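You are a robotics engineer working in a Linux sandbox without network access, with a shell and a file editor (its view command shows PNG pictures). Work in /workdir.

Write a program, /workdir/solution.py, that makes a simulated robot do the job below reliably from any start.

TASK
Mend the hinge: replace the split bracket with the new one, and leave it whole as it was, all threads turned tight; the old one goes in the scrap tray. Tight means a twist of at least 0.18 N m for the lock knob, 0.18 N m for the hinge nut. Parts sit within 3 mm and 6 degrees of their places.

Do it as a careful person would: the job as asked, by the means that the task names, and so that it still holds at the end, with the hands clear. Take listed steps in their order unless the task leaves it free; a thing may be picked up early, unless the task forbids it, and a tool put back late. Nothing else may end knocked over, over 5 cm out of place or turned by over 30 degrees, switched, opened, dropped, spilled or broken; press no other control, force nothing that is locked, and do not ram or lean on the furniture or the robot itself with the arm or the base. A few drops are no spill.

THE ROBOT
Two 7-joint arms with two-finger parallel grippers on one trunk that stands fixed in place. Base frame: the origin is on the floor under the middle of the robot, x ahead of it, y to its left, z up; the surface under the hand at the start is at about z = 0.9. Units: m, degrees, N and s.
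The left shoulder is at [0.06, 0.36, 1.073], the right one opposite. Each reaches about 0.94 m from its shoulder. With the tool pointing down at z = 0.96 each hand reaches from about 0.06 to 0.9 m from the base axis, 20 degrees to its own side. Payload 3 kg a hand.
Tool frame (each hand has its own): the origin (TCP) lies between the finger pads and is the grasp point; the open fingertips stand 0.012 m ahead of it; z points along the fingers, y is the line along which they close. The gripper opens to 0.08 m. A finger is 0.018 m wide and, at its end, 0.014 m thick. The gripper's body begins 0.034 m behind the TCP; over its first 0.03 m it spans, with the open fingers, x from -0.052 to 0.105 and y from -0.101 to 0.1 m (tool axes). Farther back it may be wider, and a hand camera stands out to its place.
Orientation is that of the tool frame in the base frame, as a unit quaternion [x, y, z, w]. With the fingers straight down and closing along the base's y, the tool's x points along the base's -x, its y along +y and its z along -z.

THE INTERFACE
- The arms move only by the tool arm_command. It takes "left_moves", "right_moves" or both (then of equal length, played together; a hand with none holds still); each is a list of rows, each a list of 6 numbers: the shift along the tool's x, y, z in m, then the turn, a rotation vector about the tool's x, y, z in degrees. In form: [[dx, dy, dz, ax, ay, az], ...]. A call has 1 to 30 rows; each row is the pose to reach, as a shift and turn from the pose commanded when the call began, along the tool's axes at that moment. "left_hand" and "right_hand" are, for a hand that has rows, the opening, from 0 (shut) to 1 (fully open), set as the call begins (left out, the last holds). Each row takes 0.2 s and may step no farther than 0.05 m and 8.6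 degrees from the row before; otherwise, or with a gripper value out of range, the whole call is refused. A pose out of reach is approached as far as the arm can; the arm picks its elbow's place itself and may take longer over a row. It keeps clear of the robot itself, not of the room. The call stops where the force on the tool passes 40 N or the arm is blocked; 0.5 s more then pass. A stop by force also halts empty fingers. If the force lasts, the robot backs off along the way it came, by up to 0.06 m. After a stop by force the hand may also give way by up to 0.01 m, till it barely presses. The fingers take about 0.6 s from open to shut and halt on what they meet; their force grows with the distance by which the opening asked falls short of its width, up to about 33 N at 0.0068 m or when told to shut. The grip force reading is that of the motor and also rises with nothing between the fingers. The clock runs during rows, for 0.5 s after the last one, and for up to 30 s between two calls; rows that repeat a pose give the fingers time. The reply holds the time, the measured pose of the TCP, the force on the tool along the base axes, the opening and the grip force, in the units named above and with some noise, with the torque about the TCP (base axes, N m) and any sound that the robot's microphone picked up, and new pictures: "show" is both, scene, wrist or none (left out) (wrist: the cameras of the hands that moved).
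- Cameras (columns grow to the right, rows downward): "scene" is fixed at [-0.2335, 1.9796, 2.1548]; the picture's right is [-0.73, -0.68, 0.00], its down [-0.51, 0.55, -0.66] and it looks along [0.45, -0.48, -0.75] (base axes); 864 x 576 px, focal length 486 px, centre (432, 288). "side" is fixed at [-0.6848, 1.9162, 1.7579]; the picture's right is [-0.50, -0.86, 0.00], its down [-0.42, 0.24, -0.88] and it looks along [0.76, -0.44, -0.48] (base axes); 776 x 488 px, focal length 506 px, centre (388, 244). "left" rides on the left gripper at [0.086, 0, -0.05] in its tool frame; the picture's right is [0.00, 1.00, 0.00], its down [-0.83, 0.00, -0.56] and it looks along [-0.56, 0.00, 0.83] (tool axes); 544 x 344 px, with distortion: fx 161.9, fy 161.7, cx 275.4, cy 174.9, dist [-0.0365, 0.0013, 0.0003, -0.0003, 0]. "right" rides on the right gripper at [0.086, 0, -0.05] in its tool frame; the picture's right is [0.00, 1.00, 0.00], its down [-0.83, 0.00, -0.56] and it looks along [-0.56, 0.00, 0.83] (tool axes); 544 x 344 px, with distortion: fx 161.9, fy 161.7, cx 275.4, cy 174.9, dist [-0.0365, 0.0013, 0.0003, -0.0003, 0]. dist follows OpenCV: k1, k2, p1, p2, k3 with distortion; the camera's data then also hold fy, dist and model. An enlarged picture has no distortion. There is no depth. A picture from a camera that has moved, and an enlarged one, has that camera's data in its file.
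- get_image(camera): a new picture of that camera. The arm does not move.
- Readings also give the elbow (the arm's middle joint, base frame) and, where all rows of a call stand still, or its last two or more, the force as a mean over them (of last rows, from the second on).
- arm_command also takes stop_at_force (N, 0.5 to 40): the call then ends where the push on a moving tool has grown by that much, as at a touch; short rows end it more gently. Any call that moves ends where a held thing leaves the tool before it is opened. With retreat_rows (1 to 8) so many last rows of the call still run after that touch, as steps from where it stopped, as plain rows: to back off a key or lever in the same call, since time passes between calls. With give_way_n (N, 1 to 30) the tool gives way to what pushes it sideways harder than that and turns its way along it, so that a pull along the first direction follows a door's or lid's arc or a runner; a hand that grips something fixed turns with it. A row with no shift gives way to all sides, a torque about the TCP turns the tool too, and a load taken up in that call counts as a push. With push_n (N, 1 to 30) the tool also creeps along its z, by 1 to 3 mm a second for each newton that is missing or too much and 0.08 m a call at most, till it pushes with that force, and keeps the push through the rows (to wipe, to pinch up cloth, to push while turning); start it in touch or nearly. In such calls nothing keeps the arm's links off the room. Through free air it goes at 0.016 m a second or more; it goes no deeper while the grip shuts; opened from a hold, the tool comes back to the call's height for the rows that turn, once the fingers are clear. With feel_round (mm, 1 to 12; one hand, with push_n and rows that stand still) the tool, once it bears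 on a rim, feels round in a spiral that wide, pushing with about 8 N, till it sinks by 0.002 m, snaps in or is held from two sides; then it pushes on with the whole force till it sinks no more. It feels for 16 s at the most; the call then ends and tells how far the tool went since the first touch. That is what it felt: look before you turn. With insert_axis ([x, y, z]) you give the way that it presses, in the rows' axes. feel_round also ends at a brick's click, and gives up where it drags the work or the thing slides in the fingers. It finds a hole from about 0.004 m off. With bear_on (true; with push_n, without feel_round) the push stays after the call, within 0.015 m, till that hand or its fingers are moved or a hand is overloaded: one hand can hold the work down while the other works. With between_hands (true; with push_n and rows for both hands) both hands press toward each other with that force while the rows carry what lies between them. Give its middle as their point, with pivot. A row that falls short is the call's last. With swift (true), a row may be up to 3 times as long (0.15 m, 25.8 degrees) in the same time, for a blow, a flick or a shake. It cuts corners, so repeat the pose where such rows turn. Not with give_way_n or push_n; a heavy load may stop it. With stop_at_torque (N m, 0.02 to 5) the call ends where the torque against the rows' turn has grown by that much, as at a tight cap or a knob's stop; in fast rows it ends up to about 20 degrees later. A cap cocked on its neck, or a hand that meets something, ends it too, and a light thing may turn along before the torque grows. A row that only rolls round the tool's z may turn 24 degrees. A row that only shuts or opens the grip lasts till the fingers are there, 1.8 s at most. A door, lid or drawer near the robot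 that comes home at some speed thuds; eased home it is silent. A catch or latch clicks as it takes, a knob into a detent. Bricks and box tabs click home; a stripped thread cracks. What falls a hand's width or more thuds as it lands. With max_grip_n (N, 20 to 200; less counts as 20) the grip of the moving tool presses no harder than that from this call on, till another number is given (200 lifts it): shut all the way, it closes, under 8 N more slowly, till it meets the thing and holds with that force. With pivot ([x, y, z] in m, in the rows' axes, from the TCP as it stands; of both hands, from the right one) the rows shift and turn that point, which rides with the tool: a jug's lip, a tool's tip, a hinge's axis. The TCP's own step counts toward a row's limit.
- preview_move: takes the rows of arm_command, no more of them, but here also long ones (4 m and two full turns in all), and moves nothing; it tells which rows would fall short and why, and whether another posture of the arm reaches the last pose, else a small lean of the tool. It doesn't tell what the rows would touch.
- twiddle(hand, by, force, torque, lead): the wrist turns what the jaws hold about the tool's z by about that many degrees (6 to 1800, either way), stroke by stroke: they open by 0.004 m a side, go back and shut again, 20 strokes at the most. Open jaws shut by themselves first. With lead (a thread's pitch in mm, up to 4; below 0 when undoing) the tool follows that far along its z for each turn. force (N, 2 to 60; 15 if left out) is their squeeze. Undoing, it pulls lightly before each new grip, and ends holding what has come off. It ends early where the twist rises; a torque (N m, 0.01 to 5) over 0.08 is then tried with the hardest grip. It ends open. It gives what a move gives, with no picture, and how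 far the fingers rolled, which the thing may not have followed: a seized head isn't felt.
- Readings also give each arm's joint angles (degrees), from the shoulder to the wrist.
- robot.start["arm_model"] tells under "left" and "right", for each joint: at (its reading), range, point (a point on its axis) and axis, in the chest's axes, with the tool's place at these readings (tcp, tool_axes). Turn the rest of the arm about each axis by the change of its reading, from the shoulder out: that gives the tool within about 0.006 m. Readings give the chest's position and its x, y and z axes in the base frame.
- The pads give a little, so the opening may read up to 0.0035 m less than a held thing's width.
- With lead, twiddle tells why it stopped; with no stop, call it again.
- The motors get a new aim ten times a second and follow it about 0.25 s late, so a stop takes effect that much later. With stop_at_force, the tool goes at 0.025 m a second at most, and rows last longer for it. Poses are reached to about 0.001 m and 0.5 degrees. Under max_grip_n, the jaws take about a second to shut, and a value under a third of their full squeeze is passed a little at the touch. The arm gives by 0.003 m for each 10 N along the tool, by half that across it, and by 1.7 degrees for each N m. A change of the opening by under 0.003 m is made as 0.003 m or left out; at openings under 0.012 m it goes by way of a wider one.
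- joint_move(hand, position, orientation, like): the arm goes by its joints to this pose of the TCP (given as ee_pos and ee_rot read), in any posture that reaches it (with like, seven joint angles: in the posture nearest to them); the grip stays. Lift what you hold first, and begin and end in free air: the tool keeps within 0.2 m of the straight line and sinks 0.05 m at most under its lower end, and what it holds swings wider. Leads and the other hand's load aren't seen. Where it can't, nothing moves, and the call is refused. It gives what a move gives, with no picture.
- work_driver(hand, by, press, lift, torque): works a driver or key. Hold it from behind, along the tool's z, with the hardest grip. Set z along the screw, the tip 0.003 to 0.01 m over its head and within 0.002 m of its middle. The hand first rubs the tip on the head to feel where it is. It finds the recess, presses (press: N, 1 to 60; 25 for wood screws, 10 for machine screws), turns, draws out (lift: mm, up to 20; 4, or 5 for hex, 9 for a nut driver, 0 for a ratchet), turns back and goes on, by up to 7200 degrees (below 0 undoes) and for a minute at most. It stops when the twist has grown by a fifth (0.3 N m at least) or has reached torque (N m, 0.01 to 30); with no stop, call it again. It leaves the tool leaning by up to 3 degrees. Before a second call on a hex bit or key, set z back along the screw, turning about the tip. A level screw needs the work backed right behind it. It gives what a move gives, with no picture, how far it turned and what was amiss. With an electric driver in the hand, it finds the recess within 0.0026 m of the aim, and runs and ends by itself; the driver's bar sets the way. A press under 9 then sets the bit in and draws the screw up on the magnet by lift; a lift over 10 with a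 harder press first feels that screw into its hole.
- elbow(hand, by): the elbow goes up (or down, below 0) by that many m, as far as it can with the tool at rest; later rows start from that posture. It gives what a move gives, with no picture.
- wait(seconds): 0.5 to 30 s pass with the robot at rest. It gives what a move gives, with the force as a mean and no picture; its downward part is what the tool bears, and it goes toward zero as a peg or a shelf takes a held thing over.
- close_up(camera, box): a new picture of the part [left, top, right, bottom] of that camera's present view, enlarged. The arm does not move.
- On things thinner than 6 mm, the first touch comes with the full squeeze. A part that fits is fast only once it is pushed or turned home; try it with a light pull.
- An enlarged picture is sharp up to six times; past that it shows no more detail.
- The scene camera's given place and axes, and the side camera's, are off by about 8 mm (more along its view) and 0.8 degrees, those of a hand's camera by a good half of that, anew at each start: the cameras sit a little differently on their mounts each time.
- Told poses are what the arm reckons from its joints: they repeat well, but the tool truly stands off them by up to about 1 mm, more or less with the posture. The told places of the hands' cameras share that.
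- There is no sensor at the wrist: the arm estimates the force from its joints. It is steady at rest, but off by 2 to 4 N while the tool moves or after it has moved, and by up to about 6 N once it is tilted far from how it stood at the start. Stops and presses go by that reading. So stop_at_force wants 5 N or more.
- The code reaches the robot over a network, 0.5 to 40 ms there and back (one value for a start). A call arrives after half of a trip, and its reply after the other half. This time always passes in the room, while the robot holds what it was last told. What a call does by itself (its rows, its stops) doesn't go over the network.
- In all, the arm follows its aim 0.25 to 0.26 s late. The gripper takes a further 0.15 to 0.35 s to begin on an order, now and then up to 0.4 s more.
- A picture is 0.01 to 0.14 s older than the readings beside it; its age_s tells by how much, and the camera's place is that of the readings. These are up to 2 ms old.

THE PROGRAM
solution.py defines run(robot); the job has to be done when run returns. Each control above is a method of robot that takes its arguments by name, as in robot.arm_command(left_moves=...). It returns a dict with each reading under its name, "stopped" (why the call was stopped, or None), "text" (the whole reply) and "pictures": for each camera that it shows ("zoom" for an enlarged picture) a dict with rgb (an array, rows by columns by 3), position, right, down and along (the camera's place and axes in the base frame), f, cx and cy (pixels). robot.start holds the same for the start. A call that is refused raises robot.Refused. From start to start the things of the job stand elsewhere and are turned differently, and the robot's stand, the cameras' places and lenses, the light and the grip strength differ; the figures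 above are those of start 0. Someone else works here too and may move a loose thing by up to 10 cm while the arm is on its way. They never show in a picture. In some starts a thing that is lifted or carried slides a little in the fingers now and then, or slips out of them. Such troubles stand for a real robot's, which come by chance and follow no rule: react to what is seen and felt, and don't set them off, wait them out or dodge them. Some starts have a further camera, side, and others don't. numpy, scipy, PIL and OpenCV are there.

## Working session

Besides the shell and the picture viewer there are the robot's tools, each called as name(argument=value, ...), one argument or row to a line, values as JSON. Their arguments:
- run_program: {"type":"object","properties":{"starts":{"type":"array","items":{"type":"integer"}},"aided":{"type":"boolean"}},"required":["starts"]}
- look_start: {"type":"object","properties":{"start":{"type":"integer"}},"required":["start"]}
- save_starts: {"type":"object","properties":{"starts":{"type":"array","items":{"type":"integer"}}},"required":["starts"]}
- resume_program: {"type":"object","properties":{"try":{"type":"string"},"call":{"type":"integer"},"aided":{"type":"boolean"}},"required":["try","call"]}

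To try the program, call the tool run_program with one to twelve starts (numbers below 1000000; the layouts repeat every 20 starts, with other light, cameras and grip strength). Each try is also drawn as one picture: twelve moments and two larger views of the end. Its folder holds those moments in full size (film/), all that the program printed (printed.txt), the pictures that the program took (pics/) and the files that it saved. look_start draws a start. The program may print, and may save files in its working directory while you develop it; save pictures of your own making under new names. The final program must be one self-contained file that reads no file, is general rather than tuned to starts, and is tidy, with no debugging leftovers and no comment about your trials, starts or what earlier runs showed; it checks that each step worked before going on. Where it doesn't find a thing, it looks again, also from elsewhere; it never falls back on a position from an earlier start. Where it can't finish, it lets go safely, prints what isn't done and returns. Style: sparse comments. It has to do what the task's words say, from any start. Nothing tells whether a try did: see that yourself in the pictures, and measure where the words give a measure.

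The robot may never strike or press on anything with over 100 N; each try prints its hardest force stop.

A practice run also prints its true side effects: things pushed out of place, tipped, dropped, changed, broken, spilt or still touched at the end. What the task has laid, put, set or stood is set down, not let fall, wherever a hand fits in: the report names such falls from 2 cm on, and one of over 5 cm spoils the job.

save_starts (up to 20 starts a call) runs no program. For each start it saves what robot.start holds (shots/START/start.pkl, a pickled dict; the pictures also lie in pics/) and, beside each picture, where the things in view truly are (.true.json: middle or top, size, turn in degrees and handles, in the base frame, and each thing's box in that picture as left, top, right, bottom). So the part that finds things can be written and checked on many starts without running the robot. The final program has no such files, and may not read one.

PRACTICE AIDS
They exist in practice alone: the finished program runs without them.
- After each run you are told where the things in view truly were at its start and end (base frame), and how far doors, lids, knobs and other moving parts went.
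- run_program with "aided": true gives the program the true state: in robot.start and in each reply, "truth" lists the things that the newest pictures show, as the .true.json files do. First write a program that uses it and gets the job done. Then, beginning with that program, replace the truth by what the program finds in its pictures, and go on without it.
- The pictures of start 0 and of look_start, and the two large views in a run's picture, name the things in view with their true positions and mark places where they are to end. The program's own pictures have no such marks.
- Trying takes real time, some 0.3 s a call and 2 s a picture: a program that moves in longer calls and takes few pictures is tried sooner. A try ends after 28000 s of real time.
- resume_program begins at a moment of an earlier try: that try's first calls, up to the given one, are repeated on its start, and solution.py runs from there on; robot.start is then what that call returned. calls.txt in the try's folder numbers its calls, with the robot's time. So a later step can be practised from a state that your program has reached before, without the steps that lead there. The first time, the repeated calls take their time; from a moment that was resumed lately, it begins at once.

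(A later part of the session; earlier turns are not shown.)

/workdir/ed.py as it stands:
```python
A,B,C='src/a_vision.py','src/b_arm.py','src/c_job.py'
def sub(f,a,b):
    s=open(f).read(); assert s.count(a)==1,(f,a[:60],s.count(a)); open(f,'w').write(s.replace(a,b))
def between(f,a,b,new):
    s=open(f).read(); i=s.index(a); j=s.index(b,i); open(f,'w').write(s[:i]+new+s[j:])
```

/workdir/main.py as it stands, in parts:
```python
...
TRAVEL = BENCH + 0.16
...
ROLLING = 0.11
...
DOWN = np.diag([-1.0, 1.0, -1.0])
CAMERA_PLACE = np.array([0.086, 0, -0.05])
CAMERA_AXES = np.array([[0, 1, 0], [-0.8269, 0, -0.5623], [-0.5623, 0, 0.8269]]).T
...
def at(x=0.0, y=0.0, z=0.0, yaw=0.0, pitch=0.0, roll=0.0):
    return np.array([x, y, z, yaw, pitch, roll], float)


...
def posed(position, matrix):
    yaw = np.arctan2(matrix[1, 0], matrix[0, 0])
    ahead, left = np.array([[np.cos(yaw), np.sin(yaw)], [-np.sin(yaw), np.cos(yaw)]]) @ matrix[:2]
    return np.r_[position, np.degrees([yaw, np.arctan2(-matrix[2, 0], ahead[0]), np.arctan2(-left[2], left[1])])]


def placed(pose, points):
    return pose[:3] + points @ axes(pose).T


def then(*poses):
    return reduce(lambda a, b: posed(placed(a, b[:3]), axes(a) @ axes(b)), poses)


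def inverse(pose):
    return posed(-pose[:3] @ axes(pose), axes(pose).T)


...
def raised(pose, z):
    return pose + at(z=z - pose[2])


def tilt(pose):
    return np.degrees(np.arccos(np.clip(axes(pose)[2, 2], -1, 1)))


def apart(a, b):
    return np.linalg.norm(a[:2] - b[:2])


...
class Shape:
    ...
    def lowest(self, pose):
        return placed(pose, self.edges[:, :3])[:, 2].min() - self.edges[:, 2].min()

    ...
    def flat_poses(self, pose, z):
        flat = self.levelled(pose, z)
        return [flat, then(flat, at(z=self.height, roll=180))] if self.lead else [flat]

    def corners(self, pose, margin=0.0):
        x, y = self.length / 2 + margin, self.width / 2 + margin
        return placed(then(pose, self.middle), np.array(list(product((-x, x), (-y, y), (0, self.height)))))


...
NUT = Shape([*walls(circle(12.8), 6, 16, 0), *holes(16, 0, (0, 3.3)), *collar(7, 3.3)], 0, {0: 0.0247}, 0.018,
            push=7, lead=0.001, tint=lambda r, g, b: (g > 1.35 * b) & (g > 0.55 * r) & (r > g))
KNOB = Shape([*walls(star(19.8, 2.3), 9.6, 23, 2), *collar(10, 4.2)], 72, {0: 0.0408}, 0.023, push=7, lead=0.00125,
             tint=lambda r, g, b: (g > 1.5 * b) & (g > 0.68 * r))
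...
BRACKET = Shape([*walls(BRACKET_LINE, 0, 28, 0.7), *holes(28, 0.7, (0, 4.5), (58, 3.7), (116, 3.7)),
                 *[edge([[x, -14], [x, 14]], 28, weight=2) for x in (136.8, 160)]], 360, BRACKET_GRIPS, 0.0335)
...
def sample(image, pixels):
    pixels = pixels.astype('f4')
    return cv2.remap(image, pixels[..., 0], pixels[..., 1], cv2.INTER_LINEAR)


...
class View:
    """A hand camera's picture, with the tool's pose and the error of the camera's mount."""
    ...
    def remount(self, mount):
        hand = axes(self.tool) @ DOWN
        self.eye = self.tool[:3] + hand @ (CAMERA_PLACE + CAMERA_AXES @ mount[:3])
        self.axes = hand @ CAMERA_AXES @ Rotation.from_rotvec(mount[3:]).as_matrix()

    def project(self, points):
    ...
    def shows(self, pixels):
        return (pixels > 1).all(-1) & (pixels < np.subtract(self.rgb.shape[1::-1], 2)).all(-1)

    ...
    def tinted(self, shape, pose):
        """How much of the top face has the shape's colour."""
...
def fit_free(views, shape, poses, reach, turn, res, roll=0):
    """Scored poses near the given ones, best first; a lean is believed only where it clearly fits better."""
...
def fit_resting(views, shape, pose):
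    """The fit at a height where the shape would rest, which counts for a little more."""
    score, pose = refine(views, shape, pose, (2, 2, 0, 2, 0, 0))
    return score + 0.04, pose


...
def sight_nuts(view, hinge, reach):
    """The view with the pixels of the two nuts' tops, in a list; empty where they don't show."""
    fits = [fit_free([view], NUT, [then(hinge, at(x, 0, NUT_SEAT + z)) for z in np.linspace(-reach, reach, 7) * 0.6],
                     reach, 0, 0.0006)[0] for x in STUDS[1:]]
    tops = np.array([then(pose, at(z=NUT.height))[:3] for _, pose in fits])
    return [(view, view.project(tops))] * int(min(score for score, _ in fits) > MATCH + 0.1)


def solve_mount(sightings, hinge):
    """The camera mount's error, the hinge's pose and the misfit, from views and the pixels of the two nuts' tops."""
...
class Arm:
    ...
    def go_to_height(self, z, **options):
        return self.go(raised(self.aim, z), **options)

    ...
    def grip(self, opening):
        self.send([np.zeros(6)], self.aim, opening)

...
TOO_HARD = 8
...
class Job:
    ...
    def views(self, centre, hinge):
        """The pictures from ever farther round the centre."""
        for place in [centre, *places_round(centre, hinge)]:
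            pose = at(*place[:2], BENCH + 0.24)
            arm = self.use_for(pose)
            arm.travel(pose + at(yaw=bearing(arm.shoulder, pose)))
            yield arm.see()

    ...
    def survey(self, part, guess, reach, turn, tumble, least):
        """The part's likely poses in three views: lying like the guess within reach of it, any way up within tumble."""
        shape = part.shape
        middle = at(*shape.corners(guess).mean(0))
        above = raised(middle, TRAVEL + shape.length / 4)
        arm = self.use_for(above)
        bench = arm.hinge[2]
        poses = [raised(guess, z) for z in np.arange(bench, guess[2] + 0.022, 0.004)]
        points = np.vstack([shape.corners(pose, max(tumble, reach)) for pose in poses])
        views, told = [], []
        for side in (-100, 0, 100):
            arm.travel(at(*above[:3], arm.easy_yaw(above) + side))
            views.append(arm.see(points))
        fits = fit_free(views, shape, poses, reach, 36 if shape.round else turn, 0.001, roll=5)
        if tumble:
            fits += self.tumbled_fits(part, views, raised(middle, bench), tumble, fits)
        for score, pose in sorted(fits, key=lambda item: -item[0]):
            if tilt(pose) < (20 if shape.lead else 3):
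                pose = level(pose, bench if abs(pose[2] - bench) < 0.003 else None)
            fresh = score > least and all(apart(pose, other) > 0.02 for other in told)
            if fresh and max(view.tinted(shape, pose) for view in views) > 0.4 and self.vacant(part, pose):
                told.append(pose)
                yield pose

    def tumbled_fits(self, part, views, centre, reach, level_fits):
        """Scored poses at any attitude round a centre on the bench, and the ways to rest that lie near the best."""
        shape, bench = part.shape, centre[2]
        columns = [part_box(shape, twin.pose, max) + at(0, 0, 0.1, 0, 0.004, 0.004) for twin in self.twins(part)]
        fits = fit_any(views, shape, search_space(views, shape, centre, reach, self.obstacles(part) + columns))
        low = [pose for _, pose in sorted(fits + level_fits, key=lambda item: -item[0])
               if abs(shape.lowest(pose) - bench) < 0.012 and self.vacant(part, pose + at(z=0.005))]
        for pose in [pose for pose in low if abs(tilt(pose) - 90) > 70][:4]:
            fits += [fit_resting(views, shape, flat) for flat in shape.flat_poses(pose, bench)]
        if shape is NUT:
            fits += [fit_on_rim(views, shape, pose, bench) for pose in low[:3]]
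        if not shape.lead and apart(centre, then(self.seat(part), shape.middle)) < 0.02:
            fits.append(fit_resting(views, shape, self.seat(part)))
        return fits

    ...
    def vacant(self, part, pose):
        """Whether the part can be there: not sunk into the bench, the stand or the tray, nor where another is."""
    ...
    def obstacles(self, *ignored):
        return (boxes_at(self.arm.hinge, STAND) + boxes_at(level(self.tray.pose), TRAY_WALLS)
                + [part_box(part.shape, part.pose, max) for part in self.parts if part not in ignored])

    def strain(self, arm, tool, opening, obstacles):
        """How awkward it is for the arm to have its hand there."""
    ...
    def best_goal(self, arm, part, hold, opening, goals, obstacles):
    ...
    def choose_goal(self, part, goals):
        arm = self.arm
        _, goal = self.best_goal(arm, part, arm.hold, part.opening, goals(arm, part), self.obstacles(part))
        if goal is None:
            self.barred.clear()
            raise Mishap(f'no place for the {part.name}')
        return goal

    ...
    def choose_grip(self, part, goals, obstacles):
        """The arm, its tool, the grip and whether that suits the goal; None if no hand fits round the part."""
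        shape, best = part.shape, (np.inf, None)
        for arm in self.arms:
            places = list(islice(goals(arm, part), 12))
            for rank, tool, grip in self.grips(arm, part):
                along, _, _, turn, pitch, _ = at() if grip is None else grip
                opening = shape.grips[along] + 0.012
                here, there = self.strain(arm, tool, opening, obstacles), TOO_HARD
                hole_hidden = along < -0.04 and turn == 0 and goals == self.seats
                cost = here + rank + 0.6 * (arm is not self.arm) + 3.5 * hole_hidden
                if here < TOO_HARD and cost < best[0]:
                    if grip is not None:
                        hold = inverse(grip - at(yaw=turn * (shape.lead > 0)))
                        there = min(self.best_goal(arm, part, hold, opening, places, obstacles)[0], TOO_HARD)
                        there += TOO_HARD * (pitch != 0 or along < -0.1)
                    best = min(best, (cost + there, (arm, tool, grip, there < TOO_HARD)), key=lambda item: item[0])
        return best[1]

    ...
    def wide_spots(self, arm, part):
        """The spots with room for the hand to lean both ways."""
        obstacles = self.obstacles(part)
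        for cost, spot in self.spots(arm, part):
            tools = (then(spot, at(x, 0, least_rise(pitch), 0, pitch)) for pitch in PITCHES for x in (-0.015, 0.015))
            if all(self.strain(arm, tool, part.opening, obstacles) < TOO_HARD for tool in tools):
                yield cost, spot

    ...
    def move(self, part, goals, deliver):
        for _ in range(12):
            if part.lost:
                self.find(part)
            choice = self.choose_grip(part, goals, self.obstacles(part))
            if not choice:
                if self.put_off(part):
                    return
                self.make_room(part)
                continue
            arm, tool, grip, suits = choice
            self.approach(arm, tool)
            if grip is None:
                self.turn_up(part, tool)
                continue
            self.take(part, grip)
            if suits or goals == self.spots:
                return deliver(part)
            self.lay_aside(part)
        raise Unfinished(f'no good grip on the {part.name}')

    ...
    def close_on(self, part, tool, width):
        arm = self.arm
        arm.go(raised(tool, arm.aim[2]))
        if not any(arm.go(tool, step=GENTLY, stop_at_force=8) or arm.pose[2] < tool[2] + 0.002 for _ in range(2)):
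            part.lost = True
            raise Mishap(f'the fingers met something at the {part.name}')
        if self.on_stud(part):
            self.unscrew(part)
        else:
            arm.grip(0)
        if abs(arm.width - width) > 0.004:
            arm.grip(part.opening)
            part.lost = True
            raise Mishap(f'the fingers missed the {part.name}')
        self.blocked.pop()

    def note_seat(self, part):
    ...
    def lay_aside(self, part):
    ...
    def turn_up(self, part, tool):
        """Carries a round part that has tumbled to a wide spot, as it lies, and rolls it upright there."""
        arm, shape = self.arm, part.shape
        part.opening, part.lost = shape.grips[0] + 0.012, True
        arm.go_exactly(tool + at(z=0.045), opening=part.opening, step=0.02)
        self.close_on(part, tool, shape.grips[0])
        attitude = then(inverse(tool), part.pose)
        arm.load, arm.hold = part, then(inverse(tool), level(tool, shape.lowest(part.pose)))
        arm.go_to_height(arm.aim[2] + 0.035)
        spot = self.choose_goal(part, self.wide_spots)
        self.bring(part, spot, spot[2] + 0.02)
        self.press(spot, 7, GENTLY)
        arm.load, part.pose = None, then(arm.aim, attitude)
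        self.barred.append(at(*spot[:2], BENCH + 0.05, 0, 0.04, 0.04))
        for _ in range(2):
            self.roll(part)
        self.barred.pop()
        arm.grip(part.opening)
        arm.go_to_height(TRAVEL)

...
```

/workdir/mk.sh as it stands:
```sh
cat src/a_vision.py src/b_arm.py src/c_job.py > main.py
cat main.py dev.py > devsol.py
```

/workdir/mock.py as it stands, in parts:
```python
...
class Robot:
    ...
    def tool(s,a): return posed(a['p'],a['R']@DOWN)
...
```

View /tmp/a.png

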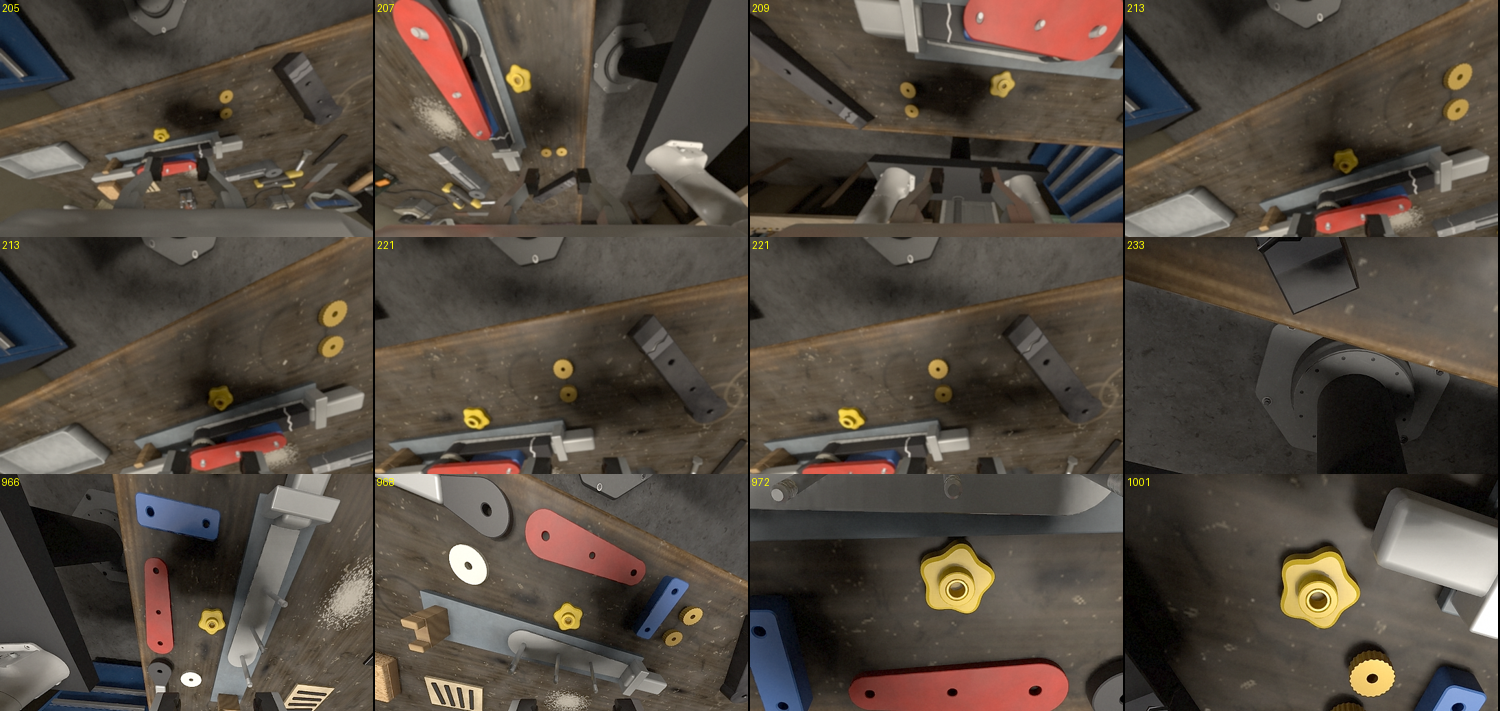

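```bash
cd /workdir; sed -n '/^class View/,$p' src/a_vision.py
```

```text
class View:
    """A hand camera's picture, with the tool's pose and the error of the camera's mount."""

    def __init__(self, picture, tool, mount):
        self.picture, self.tool = picture, tool
        self.rgb = picture['rgb'].astype('f4')
        self.field = edge_field(self.rgb, 1.2)
        self.remount(mount)

    def remount(self, mount):
        hand = axes(self.tool) @ DOWN
        self.eye = self.tool[:3] + hand @ (CAMERA_PLACE + CAMERA_AXES @ mount[:3])
        self.axes = hand @ CAMERA_AXES @ Rotation.from_rotvec(mount[3:]).as_matrix()

    def project(self, points):
        lens, ray = self.picture, (points - self.eye) @ self.axes
        depth = np.maximum(ray[..., 2], 1e-3)
        x, y = ray[..., 0] / depth, ray[..., 1] / depth
        if 'dist' in lens:
            k1, k2, p1, p2, _ = lens['dist']
            r = np.minimum(x * x + y * y, 9)
            gain = 1 + k1 * r + k2 * r * r
            x, y = x * gain + 2 * p1 * x * y + p2 * (r + 2 * x * x), y * gain + p1 * (r + 2 * y * y) + 2 * p2 * x * y
        return np.stack([lens['f'] * x + lens['cx'], lens.get('fy', lens['f']) * y + lens['cy']], -1)

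    def shows(self, pixels):
        return (pixels > 1).all(-1) & (pixels < np.subtract(self.rgb.shape[1::-1], 2)).all(-1)

    def plane_field(self, points, res, tint):
        """The edge field on a plane's grid of points, weakened away from the tint."""
        pixels = self.project(points)
        scale = res * self.picture['f'] / np.linalg.norm(points.mean((0, 1)) - self.eye)
        image = sample(cv2.GaussianBlur(self.rgb, (0, 0), 0.4 * scale) if scale > 1.3 else self.rgb, pixels)
        weight = cv2.erode(self.shows(pixels).astype('f4'), np.ones((5, 5)))
        if tint:
            tinted = tint(*np.moveaxis(cv2.blur(image, (3, 3)), 2, 0))
            weight *= 0.4 + 0.6 * cv2.dilate(tinted.astype('f4'), np.ones((7, 7)))
        return cv2.GaussianBlur(edge_field(image, 1.0) * weight[..., None], (0, 0), 0.8)

    def probe(self, shape, pose, offsets):
        """The picture's edge strength at these pixel offsets across each of the shape's contour points."""
        points, weight = shape.contours(pose, self.eye)
        pixels = self.project(placed(pose, points))
        along = self.project(placed(pose, points + 1e-4 * shape.edges[:, 3:6])) - pixels
        normal = np.c_[along[:, 1], -along[:, 0]] / np.maximum(np.linalg.norm(along, axis=1, keepdims=True), 1e-9)
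        field = sample(self.field, pixels[:, None] + offsets[:, None] * normal[:, None])
        nx, ny = normal[:, :1], normal[:, 1:]
        strength = field[..., 0] * (nx * nx - ny * ny) + field[..., 1] * 2 * nx * ny
        return points, pixels, normal, np.maximum(strength, 0), weight * self.shows(pixels)

    def match(self, shape, pose):
        """How well the lengthwise and the crosswise edges show."""
        *_, strength, weight = self.probe(shape, pose, np.arange(-1, 1.1, 0.5))
        share = shape.edges[:, 3:5] ** 2
        hits = np.minimum(strength.max(1), 1) * weight
        return hits @ share / np.maximum(weight @ share, 0.3 * shape.edges[:, 6] @ share)

    def tinted(self, shape, pose):
        """How much of the top face has the shape's colour."""
        if not shape.tint:
            return 1.0
        rim = shape.edges[(shape.edges[:, 6:8] == 1).all(1)]
        pixels = self.project(placed(pose, rim[:, :3] - 0.003 * np.cross(rim[:, 3:6], [0, 0, 1])))
        colours = sample(cv2.blur(self.rgb, (3, 3)), pixels[None])[0]
        return shape.tint(*colours.T).sum() / max(self.shows(pixels).sum(), 1)


def search(views, shape, poses, reach, turn, res, keep=1):
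    """Scored matches of the top face in the plane of each pose, within reach and turn of it; best first."""
    top = shape.edges[shape.edges[:, 7] > 0]
    middle = shape.middle + at(z=np.median(top[:, 2]))
    step = np.degrees(5 * res / shape.length)
    count = round(min(turn, shape.repeat / 2) / step)
    turns = np.arange(-count, count + 1) * step
    cells = [np.rint(placed(at(yaw=a), top[:, :3] - middle[:3])[:, :2] / res).astype(int) for a in turns]
    half, span = np.abs(cells).max((0, 1)) + 2, int(reach / res)
    templates = np.zeros((len(turns), 2 * half[1] + 1, 2 * half[0] + 1, 2), 'f4')
    for template, a, cell in zip(templates, turns, cells):
        tx, ty, _ = placed(at(yaw=a), top[:, 3:6]).T
        np.add.at(template, tuple((cell + half).T[::-1]),
                  np.c_[ty * ty - tx * tx, -2 * tx * ty] * top[:, 6:7] / top[:, 6].sum())
    x, y = np.meshgrid(*[np.arange(-n - span, n + span + 1) * res for n in half])
    found = []
    for pose in poses:
        plane = then(pose, middle)
        points = placed(plane, np.dstack([x, y, 0 * x]))
        field = np.mean([view.plane_field(points, res, shape.tint) for view in views], 0)
        best, best_turn = np.full((2, 2 * span + 1, 2 * span + 1), -9, 'f4')
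        for a, template in zip(turns, templates):
            scores = cv2.matchTemplate(field, template, cv2.TM_CCORR)
            best_turn[scores > best] = a
            best = np.maximum(best, scores)
        for _ in range(keep):
            i, j = divmod(int(best.argmax()), len(best))
            found.append((best[i, j], then(plane, at((j - span) * res, (i - span) * res, 0, best_turn[i, j]), -middle)))
            cv2.circle(best, (j, i), max(4, span // 8), -9, -1)
    return sorted(found, key=lambda item: -item[0])


def refine(views, shape, pose, slack):
    """Draws the shape onto the pictures' edges; slack is how far it may be off, in mm and degrees of its own axes."""
    slack = np.array(slack) * [1, 1, 1, shape.repeat > 0, 1, 1]
    steps = np.diag([0.001, 0.001, 0.001, 1, 1, 1])[slack > 0]
    prior = np.diag(1.0 / slack[slack > 0] ** 2)
    start, shift = then(pose, shape.middle), np.zeros(len(steps))
    for width in (3, 2.5, 2, 1.5, 1.2, 1, 1, 1):
        offsets = np.arange(-2.5 * width, 2.5 * width + 0.01, 0.5)
        nearby = [then(start, shift @ steps + 0.1 * step, -shape.middle) for step in steps]
        stiffness, pull = prior.copy(), -prior @ shift
        for view in views:
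            points, pixels, normal, strength, weight = view.probe(shape, pose, offsets)
            votes = strength ** 2 * np.exp(-0.5 * (offsets / width) ** 2)
            mass = votes.sum(1)
            weight = 0.2 * weight * mass / (mass + 2)
            slopes = np.array([((view.project(placed(p, points)) - pixels) * normal).sum(1) * 10 for p in nearby])
            stiffness += slopes * weight @ slopes.T
            pull += slopes @ (weight * 1.4 * (votes @ offsets) / (mass + 1e-6))
        shift += np.linalg.solve(stiffness, pull)
        pose = then(start, shift @ steps, -shape.middle)
    return np.mean([view.match(shape, pose) for view in views], 0).min(), pose


def fit_flat(view, shape, pose, reach, turn=4):
    """The shape's score and pose, where its height and lean are known."""
    found = search([view], shape, [pose], reach, turn, 0.0005, keep=2)
    return max((refine([view], shape, p, (3, 3, 0, 3, 0, 0)) for _, p in found), key=lambda item: item[0])


def fit_free(views, shape, poses, reach, turn, res, roll=0):
    """Scored poses near the given ones, best first; a lean is believed only where it clearly fits better."""
    fits = []
    for _, pose in search(views, shape, poses, reach, turn, res)[:4]:
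        upright = refine(views, shape, pose, (3, 3, 3, 3, 0, 0))
        leaning = refine(views, shape, pose, (3, 3, 3, 3, 5, roll))
        fits.append(leaning if leaning[0] > upright[0] + 0.04 else upright)
    return sorted(fits, key=lambda item: -item[0])


def attitudes(shape):
    """The ways in which the shape may lie after a fall, each with the heights over the bench to try it at."""
    if shape.round:
        leans = [then(at(pitch=pitch), at(yaw=spin)) for pitch in np.linspace(0, 180, 14)
                 for spin in range(0, shape.repeat or 1, 18) if shape.lead or pitch < 100]
    else:
        leans = [at(pitch=pitch, roll=roll) for pitch in range(-36, 37, 6) for roll in (0, -20, 20, -45, 45, -90, 90)
                 if abs(roll) < 40 or abs(pitch) < 7]
    return ([(lean, np.arange(0, 0.021, 0.005)) for lean in leans]
            + [(lean, np.arange(0.024, 0.09, 0.004)) for lean in leans if tilt(lean) < 15]
            + [(lean, np.arange(0.024, 0.05, 0.004)) for lean in leans if abs(lean[5]) == 90])


def inside(points, boxes, margin):
    """Which points lie in or under one of the boxes, widened by the margin."""
    found = False
    for box in boxes:
        local = placed(inverse(at(*box[:4])), points)
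        found = found | (np.abs(local[..., :2]) < box[4:] + margin).all(-1) & (local[..., 2] < 1.5 * margin)
    return found


def search_space(views, shape, centre, reach, known):
    """For each attitude, the likeliest pose within reach of a centre on the bench and outside the known boxes."""
    res = np.array([0.0015 + shape.length / 160] * 2 + [0.003])
    span, half = int(reach / res[0]), int((reach + shape.length / 2 + 0.025) / res[0])
    grid = np.mgrid[-half:half + 1, -half:half + 1, :50].T * res + centre[:3]
    space = np.mean([[view.plane_field(layer, res[0], shape.tint) for layer in grid] for view in views], 0)
    space[inside(grid, known, 0.002)] = 0
    windows = sliding_window_view(np.moveaxis(space, 3, 1).copy(), (2 * span + 1,) * 2, (2, 3))
    for lean, heights in attitudes(shape):
        pose = then(lean, -shape.middle)
        pose[2] -= shape.lowest(pose)
        points, weight = shape.contours(pose, np.array([0, 0, 1.0]))
        weight = np.cumsum(weight * (1 + 2 * shape.edges[:, 4] ** 2 * (not shape.round)))
        some = np.searchsorted(weight, (np.arange(64) + 0.5) / 64 * weight[-1])
        found = []
        for turn in range(0, 360, 15) if shape.round else np.arange(0, shape.repeat, 0.75 / shape.length):
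            turned = then(at(yaw=turn), pose)
            tx, ty, _ = axes(turned) @ shape.edges[some, 3:6].T
            template = np.c_[ty * ty - tx * tx, -2 * tx * ty].astype('f4')
            cells = placed(turned, points[some]) / res + [half - span, half - span, 0]
            for z in heights:
                j, i, k = np.rint(cells + [0, 0, z / res[2]]).astype(int).T
                scores = np.tensordot(template, windows[k.clip(0, 49), :, i, j], 2)
                i, j = divmod(scores.argmax(), len(scores))
                found.append((scores[i, j], turned + at(*centre[:3] + res * [j - span, i - span, z / res[2]])))
        yield max(found, key=lambda item: item[0])[1]


def fit_any(views, shape, guesses):
    """Scored poses from guesses at any attitude; lying level counts for a little."""
    fits, slack = [], (3, 3, 3, 4, 8, 8)
    for _, pose in sorted((refine(views, shape, pose, slack) for pose in guesses), key=lambda item: -item[0])[:12]:
        score, pose = refine(views, shape, pose, slack)
        fits.append((score - 0.03 * (tilt(pose) < 165), pose))
        if tilt(pose) < 20:
            fits.append(refine(views, shape, shape.levelled(pose), (3, 3, 3, 3, 0, 0)))
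    return fits


def fit_resting(views, shape, pose):
    """The fit at a height where the shape would rest, which counts for a little more."""
    score, pose = refine(views, shape, pose, (2, 2, 0, 2, 0, 0))
    return score + 0.04, pose


def fit_on_rim(views, shape, pose, z):
    """The fit of a disc that stands on its rim at height z, about where the pose has it."""
    core = at(z=0.6 * shape.height)
    poses = (then(at(*then(pose, core)[:2], z + shape.width / 2, turn, 90), -core) for turn in range(0, 360, 30))
    score, pose = max((refine(views, shape, p, (1, 3, 3, 0, 0, 10)) for p in poses), key=lambda item: item[0])
    return score + 0.04, pose


def sweep(view, shape, z, reach, keep=6):
    """Scored guesses at a shape that lies level at height z anywhere under the hand."""
    pose = at(*view.tool[:2], z) - shape.middle
    return search([view], shape, [pose], reach, 180, 0.001 if shape.length < 0.1 else 0.0016, keep)


def sight_nuts(view, hinge, reach):
    """The view with the pixels of the two nuts' tops, in a list; empty where they don't show."""
    fits = [fit_free([view], NUT, [then(hinge, at(x, 0, NUT_SEAT + z)) for z in np.linspace(-reach, reach, 7) * 0.6],
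                     reach, 0, 0.0006)[0] for x in STUDS[1:]]
    tops = np.array([then(pose, at(z=NUT.height))[:3] for _, pose in fits])
    return [(view, view.project(tops))] * int(min(score for score, _ in fits) > MATCH + 0.1)


def solve_mount(sightings, hinge):
    """The camera mount's error, the hinge's pose and the misfit, from views and the pixels of the two nuts' tops."""
    height = NUT_SEAT + NUT.height

    def misses(x):
        points = placed(at(*x[6:]), np.array([[0, 0, 0], [STUDS[2] - STUDS[1], 0, 0]]))
        rows = []
        for view, seen in sightings:
            view.remount(x[:6])
            depth = (points - view.eye) @ view.axes[:, 2:]
            rows.append((view.project(points) - seen) * depth / view.picture['f'] / 0.0003)
        return np.r_[np.ravel(rows), x[:3] / 0.005, x[3:6] / 0.008, (x[8] - BENCH - height) / 0.001]

    guess = np.r_[np.zeros(6), then(hinge, at(STUDS[1], 0, height))[:4]]
    x = least_squares(misses, guess, loss='soft_l1', x_scale=[0.001] * 9 + [0.05]).x
    return x[:6], then(at(*x[6:]), at(-STUDS[1], 0, -height)), np.abs(misses(x)[:-7]).max() * 0.0003
```

```bash
cd /workdir; grep -n -E "^(KNOB|NUT|RING)" -A2 src/a_vision.py | cut -c1-170; grep -n -i "tint\|YELLOW\|hue" src/a_vision.py | cut -c1-150; ls runs/022_start335/pics/*.png | sed 's/.*\///; s/_.*//' | sort -n | awk '$1<60' | tr '\n' ' '
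```

```text
21:NUT_SEAT = 0.078
22-THREAD = 0.006
23-STROKE = 252
--
194:NUT = Shape([*walls(circle(12.8), 6, 16, 0), *holes(16, 0, (0, 3.3)), *collar(7, 3.3)], 0, {0: 0.0247}, 0.018,
195-            push=7, lead=0.001, tint=lambda r, g, b: (g > 1.35 * b) & (g > 0.55 * r) & (r > g))
196:KNOB = Shape([*walls(star(19.8, 2.3), 9.6, 23, 2), *collar(10, 4.2)], 72, {0: 0.0408}, 0.023, push=7, lead=0.00125,
197-             tint=lambda r, g, b: (g > 1.5 * b) & (g > 0.68 * r))
198-CHEEK = Shape([*walls(hull(circle(23), circle(15, 116)), 0, 8, 0.4), *holes(8, 0.4, (0, 4.2), (58, 3.2), (116, 3.2))],
--
206:RING = Shape([*walls(circle(21.8), 0, 8, 0.5), *holes(8, 0.5, (0, 4.5))], 0, {0: 0.0427}, 0.013, push=8)
207-SPLIT_BRACKET = Shape([*walls(BRACKET_LINE, 0, 28, 0.7), *holes(28, 0.7, (0, 4.5), (58, 3.5), (116, 3.5))],
208-                      360, BRACKET_GRIPS, 0.0335)
152:    tint: callable = None
195:            push=7, lead=0.001, tint=lambda r, g, b: (g > 1.35 * b) & (g > 0.55 * r) & (r > g))
197:             tint=lambda r, g, b: (g > 1.5 * b) & (g > 0.68 * r))
200:              tint=lambda r, g, b: (r > 1.45 * g) & (g < 1.35 * b + 5))
202:               180, {0: 0.0248, 0.018: 0.0248, -0.018: 0.0248}, 0.018, tint=lambda r, g, b: b > 1.35 * r)
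258:    def plane_field(self, points, res, tint):
259:        """The edge field on a plane's grid of points, weakened away from the tint."""
264:        if tint:
265:            tinted = tint(*np.moveaxis(cv2.blur(image, (3, 3)), 2, 0))
266:            weight *= 0.4 + 0.6 * cv2.dilate(tinted.astype('f4'), np.ones((7, 7)))
287:    def tinted(self, shape, pose):
289:        if not shape.tint:
294:        return shape.tint(*colours.T).sum() / max(self.shows(pixels).sum(), 1)
316:        field = np.mean([view.plane_field(points, res, shape.tint) for view in views], 0)
395:    space = np.mean([[view.plane_field(layer, res[0], shape.tint) for layer in grid] for view in views], 0)
000 000 000 000 005 007 009 012 015 018 021 023 030 032 034 036 040 042 046 048 051 053 055 
```

```bash
cd /workdir; cat > replay.py <<'E'
import json,glob,os,pickle,sys
from main import *
np.set_printoptions(precision=4,suppress=True,linewidth=200)
def P(p): return '[%.4f %.4f %.4f | %.0f %.0f %.0f]'%tuple(p)
def load(run,n,mount):
    f=glob.glob(f'runs/{run}/pics/{n:03d}_*.json')[0]; d=json.load(open(f))
    d['rgb']=cv2.imread(f[:-5]+'.png')[...,::-1].copy()
    hand=np.array([d['right'],d['down'],d['along']]).T@CAMERA_AXES.T
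    u,_,v=np.linalg.svd(hand); hand=u@v
    return View(d,posed(np.array(d['position'])-hand@CAMERA_PLACE,hand@DOWN),mount)
def cal(run,ns,hinge):
    mount=np.zeros(6); views=[];S=[]
    for n in ns:
        views.append(load(run,n,mount)); S+=sight_nuts(views[-1],hinge,0.028 if len(S)<2 else 0.02)
        if S: mount,hinge,_=solve_mount(S,hinge)
    for v in views: v.remount(mount)
    S=[s for v in views for s in sight_nuts(v,hinge,0.004)]
    return solve_mount(S,hinge)[:2]
def job335():
    class R: pass
    r=R(); r.start=pickle.load(open('shots/15/start.pkl','rb')); J=Job(r); H=at(0.655,-0.09,0.9,90)
    if not os.path.exists('/tmp/cal335.pkl'):
        pickle.dump([cal('022_start335',ns,H) for ns in ((5,7,9,12,15,18,21,23),(30,32,34,36,40,42,46,48))],open('/tmp/cal335.pkl','wb'))
    for a,c in zip(J.arms,pickle.load(open('/tmp/cal335.pkl','rb'))): a.mount,a.hinge=c
    for p in J.parts: p.pose=then(H,p.seat)
    J.tray.pose=at(0.59,-0.44,0.9,90); J.new.pose=then(at(0.57,0.301,0.9,220),-BRACKET.middle)
    J.nuts[0].pose,J.nuts[1].pose=at(0.53,0.135,0.9),at(0.57,0.135,0.9); J.knob.lost=True
    return J
def survey(J,part,arm,ns,guess,reach,turn,tumble,run='022_start335'):
    J.arm=arm; shape=part.shape; bench=arm.hinge[2]; views=[load(run,n,arm.mount) for n in ns]
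    if guess is None: guess=at(*views[1].tool[:2],bench)
    middle=at(*shape.corners(guess).mean(0))
    poses=[raised(guess,z) for z in np.arange(bench,guess[2]+0.022,0.004)]
    fits=fit_free(views,shape,poses,reach,36,0.001,roll=5)
    if tumble: fits+=J.tumbled_fits(part,views,raised(middle,bench),tumble,fits)
    print(ns,'tool',P(views[1].tool))
    for s,p in sorted(fits,key=lambda i:-i[0])[:3]:
        print('   %.2f'%s,P(p),'tint',np.round([v.tinted(shape,p) for v in views],2),'vacant',J.vacant(part,p),'low %.4f'%shape.lowest(p))
    return views,fits
if __name__=='__main__':
    J=job335(); R,L=J.arms; print(R.mount,P(R.hinge),L.mount,P(L.hinge))
    survey(J,J.knob,R,(205,207,209),None,0.035,24,ROLLING)
    survey(J,J.knob,R,(213,215,217),None,0.015,6,ROLLING)
    survey(J,J.knob,L,(438,440,442),None,0.01,4,0.012)
    survey(J,J.knob,R,(972,974,976),None,0.01,4,0.012)
E
ls runs/022_start335/pics/*.png | sed 's/.*\///; s/_.*//' | sort -n | awk '$1>428&&$1<452' | tr '\n' ' '; python3 replay.py; sed -n '/^class Shape/,/^NUT =/p' src/a_vision.py
```

```text
429 431 433 438 440 442 446 450 [-0.      0.0033 -0.0055 -0.0049 -0.0018  0.003 ] [0.6556 -0.0891 0.9008 | 90 -0 -0] [-0.0029 -0.0011 -0.0028  0.0071 -0.0011  0.0063] [0.6563 -0.0900 0.9000 | 90 -0 -0]
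(205, 207, 209) tool [0.5312 0.0328 1.0715 | 85 -0 -0]
   1.00 [0.5935 -0.0351 0.8924 | 169 -0 -0] tint [1. 1. 1.] vacant False low 0.8924
   1.00 [0.5935 -0.0350 0.8924 | 169 -0 -0] tint [1. 1. 1.] vacant False low 0.8924
   1.00 [0.5935 -0.0350 0.8924 | 170 -0 -0] tint [1. 1. 1.] vacant False low 0.8924
(213, 215, 217) tool [0.5557 -0.0295 1.0714 | 79 -0 0]
   0.98 [0.5936 -0.0342 0.8913 | -118 -0 -0] tint [0.83 1.   0.87] vacant False low 0.8913
   0.98 [0.5936 -0.0342 0.8913 | -118 -0 -0] tint [0.83 1.   0.87] vacant False low 0.8913
   0.98 [0.5936 -0.0342 0.8913 | -118 -0 -0] tint [0.83 1.   0.87] vacant False low 0.8913
(438, 440, 442) tool [0.7707 0.6084 1.0708 | -26 -0 0]
   0.21 [0.7735 0.6040 0.9375 | 64 59 42] tint [0.   0.34 0.14] vacant True low 0.9213
   0.19 [0.7794 0.6192 0.9000 | -131 -0 -0] tint [0.06 0.   0.  ] vacant True low 0.9000
   0.18 [0.7779 0.6194 0.9098 | -130 -0 -0] tint [0. 0. 0.] vacant True low 0.9098
(972, 974, 976) tool [0.5925 -0.0287 1.0685 | -81 0 0]
   0.56 [0.5941 -0.0381 0.9380 | -117 4 -180] tint [0.82 1.   0.73] vacant True low 0.9138
   0.55 [0.5941 -0.0381 0.9380 | 27 -3 -178] tint [0.81 1.   0.75] vacant True low 0.9138
   0.55 [0.5944 -0.0358 0.9057 | 27 -0 -0] tint [0.98 1.   0.9 ] vacant True low 0.9057
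class Shape:
    edges: list
    repeat: float  # the turn after which it looks the same, 0 if round
    grips: dict = None  # places along x to grip it, best first, and its width there
    rise: float = 0.0  # of the TCP over its underside
    push: float = 15.0
    lead: float = 0.0
    tint: callable = None

    def __post_init__(self):
        self.edges = np.vstack(self.edges)
        low, high = self.edges[:, :3].min(0), self.edges[:, :3].max(0)
        self.length, self.width = (high - low)[:2]
        self.height = high[2]
        self.round = self.repeat < 180
        self.middle = at((low[0] + high[0]) / 2 * (not self.round))

    def contours(self, pose, eye):
        """Where on their bevels the edges show to this eye, and how much each counts."""
        points, (weight, side, bevel, horizon) = self.edges[:, :3], self.edges[:, 6:].T
        sight = (eye - pose[:3]) @ axes(pose) - points
        sight /= np.linalg.norm(sight, axis=1, keepdims=True)
        outward = self.edges[:, [4, 3, 5]] * [1, -1, 0]
        face, wall = side * sight[:, 2], (sight * outward).sum(1)
        crease = (face > 0.1) & (wall > 0.1)
        inset = np.where(crease, 0.5, (face + wall > 0) == (wall > 0.1))
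        points = points - outward * (bevel * inset)[:, None] - np.outer(side * bevel * (1 - inset), [0, 0, 1])
        seen = (np.maximum(face, wall) > 0.1) & (face > horizon)
        return points, weight * seen * np.where(crease & (bevel > 0), 0.25, 1)

    def lowest(self, pose):
        return placed(pose, self.edges[:, :3])[:, 2].min() - self.edges[:, 2].min()

    def levelled(self, pose, z=None):
        return then(level(then(pose, self.middle), z), -self.middle)

    def flat_poses(self, pose, z):
        flat = self.levelled(pose, z)
        return [flat, then(flat, at(z=self.height, roll=180))] if self.lead else [flat]

    def corners(self, pose, margin=0.0):
        x, y = self.length / 2 + margin, self.width / 2 + margin
        return placed(then(pose, self.middle), np.array(list(product((-x, x), (-y, y), (0, self.height)))))


BRACKET_LINE = np.vstack([circle(23.8, 0, 46, 314), [[18, -18.7], [177.2, -14], [177.2, 14], [18, 18.7]]])
BRACKET_GRIPS = {0.07: 0.0347, 0.09: 0.0335, 0.05: 0.036, 0.11: 0.0323}
HEAD_LINE = np.vstack([[[-41, -11.2]], circle(22.5, 0, -108, 108), [[-41, 11.2]]])

NUT = Shape([*walls(circle(12.8), 6, 16, 0), *holes(16, 0, (0, 3.3)), *collar(7, 3.3)], 0, {0: 0.0247}, 0.018,
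```

```bash
cd /workdir; cat > /tmp/r2.py <<'E'
import sys; sys.path.insert(0,'/workdir')
from replay import *
J=job335(); R,L=J.arms
for ns in ((205,207,209),(213,215,217)):
    views=[load('022_start335',n,R.mount) for n in ns]
    for yaw in (169,):
        print([ '%.2f %s'%(s,P(p)) for s,p in (fit_resting(views,KNOB,f) for f in KNOB.flat_poses(at(0.5935,-0.035,0.89,yaw),R.hinge[2]))])
v,f=survey(J,J.knob,L,(429,431,433),None,0.015,6,ROLLING)
g=max(f,key=lambda i:i[0])[1]
v,f=survey(J,J.knob,L,(438,440,442),g,0.01,4,0.012)
p=max(f,key=lambda i:i[0])[1]
def cols(v,shape,pose):
    rim = shape.edges[(shape.edges[:, 6:8] == 1).all(1)]
    px = v.project(placed(pose, rim[:, :3] - 0.003 * np.cross(rim[:, 3:6], [0, 0, 1])))
    return np.median(sample(cv2.blur(v.rgb,(3,3)),px[None])[0],0)
print([cols(x,KNOB,p).round() for x in v],[cols(x,KNOB,at(0.5935,-0.035,0.8924,169)).round() for x in views])
E
python3 /tmp/r2.py; grep -h -E "^ANY|^EXAMINE" runs/01[3-8]_*/log.txt runs/02*/log.txt | grep -A1 ^ANY | grep -v "^--" | paste - - | grep " ok " | awk '{n=$0; sub(/.*EXAMINE /,"",n); sub(/ ok.*/,"",n); s=$2; if($11>s)s=$11; k=int(s*10); c[n" "k]++} END{for(i in c)print i,c[i]}' | sort | awk '{printf "%s; ", $0}'
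```

```text
['0.90 [0.5920 -0.0344 0.9008 | 169 -0 -0]', '0.93 [0.5938 -0.0351 0.9238 | 169 0 180]']
['0.72 [0.5941 -0.0343 0.9008 | 169 -0 -0]', '0.95 [0.5936 -0.0344 0.9238 | 170 0 180]']
(429, 431, 433) tool [0.7554 0.5108 1.0712 | -33 0 0]
   0.64 [0.8179 0.6141 0.9296 | 95 61 0] tint [0.01 0.44 0.13] vacant True low 0.9174
   0.64 [0.8179 0.6133 0.9289 | 147 40 40] tint [0.01 0.47 0.01] vacant True low 0.9167
   0.63 [0.8180 0.6134 0.9287 | 150 37 42] tint [0.06 0.5  0.  ] vacant True low 0.9168
(438, 440, 442) tool [0.7707 0.6084 1.0708 | -26 -0 0]
   0.48 [0.8275 0.6164 0.9335 | -167 48 99] tint [0.36 0.72 0.46] vacant True low 0.9091
   0.47 [0.8270 0.6141 0.9279 | -138 72 132] tint [0.39 0.71 0.6 ] vacant True low 0.9027
   0.46 [0.8253 0.6155 0.9298 | -176 22 95] tint [0.42 0.25 0.47] vacant True low 0.9084
[array([38., 30., 24.], dtype=float32), array([15., 12.,  8.], dtype=float32), array([104.,  76.,  47.], dtype=float32)] [array([54., 40.,  4.], dtype=float32), array([52., 39.,  6.], dtype=float32), array([46., 34.,  3.], dtype=float32)]
friction ring 10 7; friction ring 5 4; friction ring 6 2; friction ring 7 3; friction ring 9 1; handle arm 8 2; handle arm 9 2; hinge cheek 10 5; hinge cheek 9 5; inner hinge nut 10 12; inner hinge nut 9 6; lock knob 10 4; lock knob 9 6; new bracket 8 1; new bracket 9 9; outer hinge nut 10 2; outer hinge nut 9 2; spacer block 10 9; spacer block 9 3; split bracket 7 2; 
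```

```bash
cd /workdir; cat > /tmp/tint.py <<'E'
import sys,pickle,glob; sys.path.insert(0,'/workdir')
from main import *
res={'lock knob':[], 'hinge nut':[]}
for f in sorted(glob.glob('runs/01[58]_*/data.pkl')):
    h=open(f,'rb'); per={k:[] for k in res}
    while True:
        try: d=pickle.load(h)
        except Exception: break
        if d['hinge'] is None or d['tool'][2]<1.055 or d['pic']['f']<200 or d['load']: continue
        pic=dict(d['pic']); pic['rgb']=cv2.imdecode(pic['rgb'],1); v=None
        for t in d['truth']:
            if t['name'] in res and 'centre' in t and (t.get('tilt') or 0)<5:
                sh=KNOB if t['name']=='lock knob' else NUT
                v=v or View(pic,d['tool'],d['mount']); pose=at(*t['centre'])-at(z=sh.height/2)
                px=v.project(placed(pose,np.array([[np.cos(a)*r,np.sin(a)*r,sh.height] for a in np.arange(0,6.2,0.4) for r in (0.008,)])))
                if v.shows(px).all() and apart(pose,d['tool'])<0.04:
                    c=np.median(sample(cv2.blur(v.rgb,(3,3)),px[None])[0],0); per[t['name']].append(c[1]/max(c[2],1))
    for k in res: res[k]+=per[k]
for k in res: print(k,len(res[k]),np.round(np.percentile(res[k],[0,1,5,10,25,50,75]),2))
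E
python3 /tmp/tint.py
cat > plan_wide.py <<'E'
from main import *
import pickle,json,glob,time,sys
class R: pass
for s in map(int,sys.argv[1:]):
    T={}
    for f in glob.glob(f'shots/{s}/pics/*.true.json'):
        for t in json.load(open(f))['things']: T[t['name']]=t
    r=R(); r.start=pickle.load(open(f'shots/{s}/start.pkl','rb')); J=Job(r)
    sp=T['spacer block']['centre']; H=at(sp[0],sp[1]-.087,.9,90); b=T['bracket']
    for a in J.arms: a.hinge=H
    J.tray.pose=H+at(-0.065,-0.35)
    for p in J.stack: p.pose=then(H,p.spot)
    J.old.pose=then(J.tray.pose,-J.old.shape.middle); J.new.pose=then(at(*b['centre'][:2],.9,b['yaw']+180),at(-.077))
    out=[]; J.knob.opening=0.053; J.knob.pose=then(H,at(0.05,0.06))
    for a in J.arms:
        t=time.process_time(); g=next(J.wide_spots(a,J.knob),None)
        out.append(a.name[0]+(' none' if g is None else ' %s'%np.round(then(inverse(H),g[1])[[0,1,3]],2).tolist())+' %.0fs'%(time.process_time()-t))
    print(s,H[:2].round(3),*out,flush=True)
E
python3 plan_wide.py 15 13 18 14 2 & python3 plan_wide.py 16 3 4 10 0; wait
```

```text
lock knob 63 [1.96 2.12 2.46 2.64 3.   3.71 5.88]
hinge nut 305 [1.57 1.8  2.04 2.22 2.37 2.78 3.41]
16 [0.455 0.06 ] r none 1s l [0.39, -0.02, 0.0] 0s
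15 [ 0.655 -0.09 ] r none 1s l none 1s
3 [0.455 0.01 ] r none 1s l [0.39, -0.04, 0.0] 0s
4 [ 0.505 -0.04 ] r [0.29, 0.12, 90.0] 0s l [0.35, 0.12, 180.0] 0s
13 [ 0.655 -0.04 ] r none 1s l none 1s
10 [ 0.555 -0.04 ] r none 1s l none 1s
18 [ 0.655 -0.04 ] r none 1s l [0.41, 0.06, -90.0] 0s
14 [0.655 0.06 ] r none 1s l [0.39, -0.04, 180.0] 1s
0 [ 0.605 -0.04 ] r none 1s l none 1s
2 [ 0.605 -0.09 ] r none 1s l [0.39, -0.02, 0.0] 0s
```

```bash
cd /workdir; python3 - <<'E'
from ed import *
sub(A,"(g > 1.5 * b) & (g > 0.68 * r)","(g > 1.75 * b) & (g > 0.68 * r)")
sub(C,"""               if abs(shape.lowest(pose) - bench) < 0.012 and self.vacant(part, pose + at(z=0.005))]""",
"""               if -0.016 < (gap := shape.lowest(pose) - bench) < 0.012
               and self.vacant(part, pose + at(z=0.005 - min(gap, 0)))]""")
sub(C,"""            fresh = score > least and all(apart(pose, other) > 0.02 for other in told)
""","""            fresh = score > least + self.doubt(part, pose) and all(apart(pose, other) > 0.02 for other in told)
""")
sub(C,"""    def tumbled_fits(""","""    def doubt(self, part, pose):
        \"\"\"How much better a lost part has to match where it would have had to go far.\"\"\"
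        middle = part.shape.middle
        return np.clip(apart(then(pose, middle), then(part.pose, middle)) - 0.15, 0, 0.2) if part.lost else 0

    def tumbled_fits(""")
sub(C,"""        shape, best = part.shape, (np.inf, None)
        for arm in self.arms:
""","""        shape, best = part.shape, (np.inf, None)
        if shape.round and tilt(part.pose) > 25:
            goals = self.wide_spots
        for arm in self.arms:
""")
sub(C,"here, there = self.strain(arm, tool, opening, obstacles), TOO_HARD\n","here, there = self.strain(arm, tool, opening, obstacles), TOO_HARD * (1 if places else 2)\n")
sub(C,"""            if grip is None:
                self.turn_up(part, tool)
                continue
""","""            if grip is None:
                if not self.turn_up(part, tool) and goals == self.spots:
                    return
                continue
""")
sub(C,"""        \"\"\"Carries a round part that has tumbled to a wide spot, as it lies, and rolls it upright there.\"\"\"
""","""        \"\"\"Rolls a round part that has tumbled upright at a wide spot; False if it had to be laid aside as it lay.\"\"\"
""")
sub(C,"""        spot = self.choose_goal(part, self.wide_spots)
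""","""        _, spot = self.best_goal(arm, part, arm.hold, part.opening, self.wide_spots(arm, part), self.obstacles(part))
        if spot is None:
            self.strays.pop(part, None)
            self.lay_aside(part)
            return False
""")
sub(C,"""        arm.grip(part.opening)
        arm.go_to_height(TRAVEL)

    def roll(""","""        arm.grip(part.opening)
        arm.go_to_height(TRAVEL)
        return True

    def roll(""")
E
sh mk.sh; awk 'length>120' main.py; python3 replay.py | head -9; wc -l ev4.py; sed -n 1,40p ev4.py
```

```text
[-0.      0.0033 -0.0055 -0.0049 -0.0018  0.003 ] [0.6556 -0.0891 0.9008 | 90 -0 -0] [-0.0029 -0.0011 -0.0028  0.0071 -0.0011  0.0063] [0.6563 -0.0900 0.9000 | 90 -0 -0]
(205, 207, 209) tool [0.5312 0.0328 1.0715 | 85 -0 -0]
   1.00 [0.5935 -0.0351 0.8924 | 169 -0 -0] tint [1. 1. 1.] vacant False low 0.8924
   1.00 [0.5935 -0.0350 0.8924 | 169 -0 -0] tint [1. 1. 1.] vacant False low 0.8924
   1.00 [0.5935 -0.0350 0.8924 | 170 -0 -0] tint [1. 1. 1.] vacant False low 0.8924
(213, 215, 217) tool [0.5557 -0.0295 1.0714 | 79 -0 0]
   0.98 [0.5936 -0.0342 0.8913 | -118 -0 -0] tint [0.83 1.   0.87] vacant False low 0.8913
   0.98 [0.5936 -0.0342 0.8913 | -118 -0 -0] tint [0.83 1.   0.87] vacant False low 0.8913
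   0.98 [0.5936 -0.0342 0.8913 | -118 -0 -0] tint [0.83 1.   0.87] vacant False low 0.8913
11 ev4.py
import sys,re
d=sys.argv[1]; pat=sys.argv[2] if len(sys.argv)>2 else ''; n=0; on=False; w=int(sys.argv[3]) if len(sys.argv)>3 else 170
for l in open(f'runs/{d}/log.txt'):
    m=re.match(r'  #(\d+)',l)
    if m: n=int(m[1])
    if l.startswith('STEP'): on=bool(re.search(pat,l.split('/')[0]))
    if on and re.match(r'DROP|MISHAP|EXAMINE|ANY|RAKE|TURN|LANE|FAIL|RESULT|TAKE|SIGHT.*LOST|HOLD.*False|  #\d+ JOINT',l):
        l=l.strip(); l=re.sub(r' guess \[[^\]]*\]','',l); l=re.sub(r'(?<![\d.])-?0\.0(?![\d])','0',l)
        l=re.sub(r'(?<![\d.])0\.(\d\d\d)(\d)',r'\1',l); l=re.sub(r'(?<![\d.])1\.(\d\d\d)(\d)',r'1\1',l); l=re.sub(r'(\d)\.\d\b',r'\1',l)
        l=re.sub(r'(outer |inner |hinge |lock |friction |split |new | block| arm)','',l); l=' '.join(l.replace(',','').split())
        print(n,l[:w])
```

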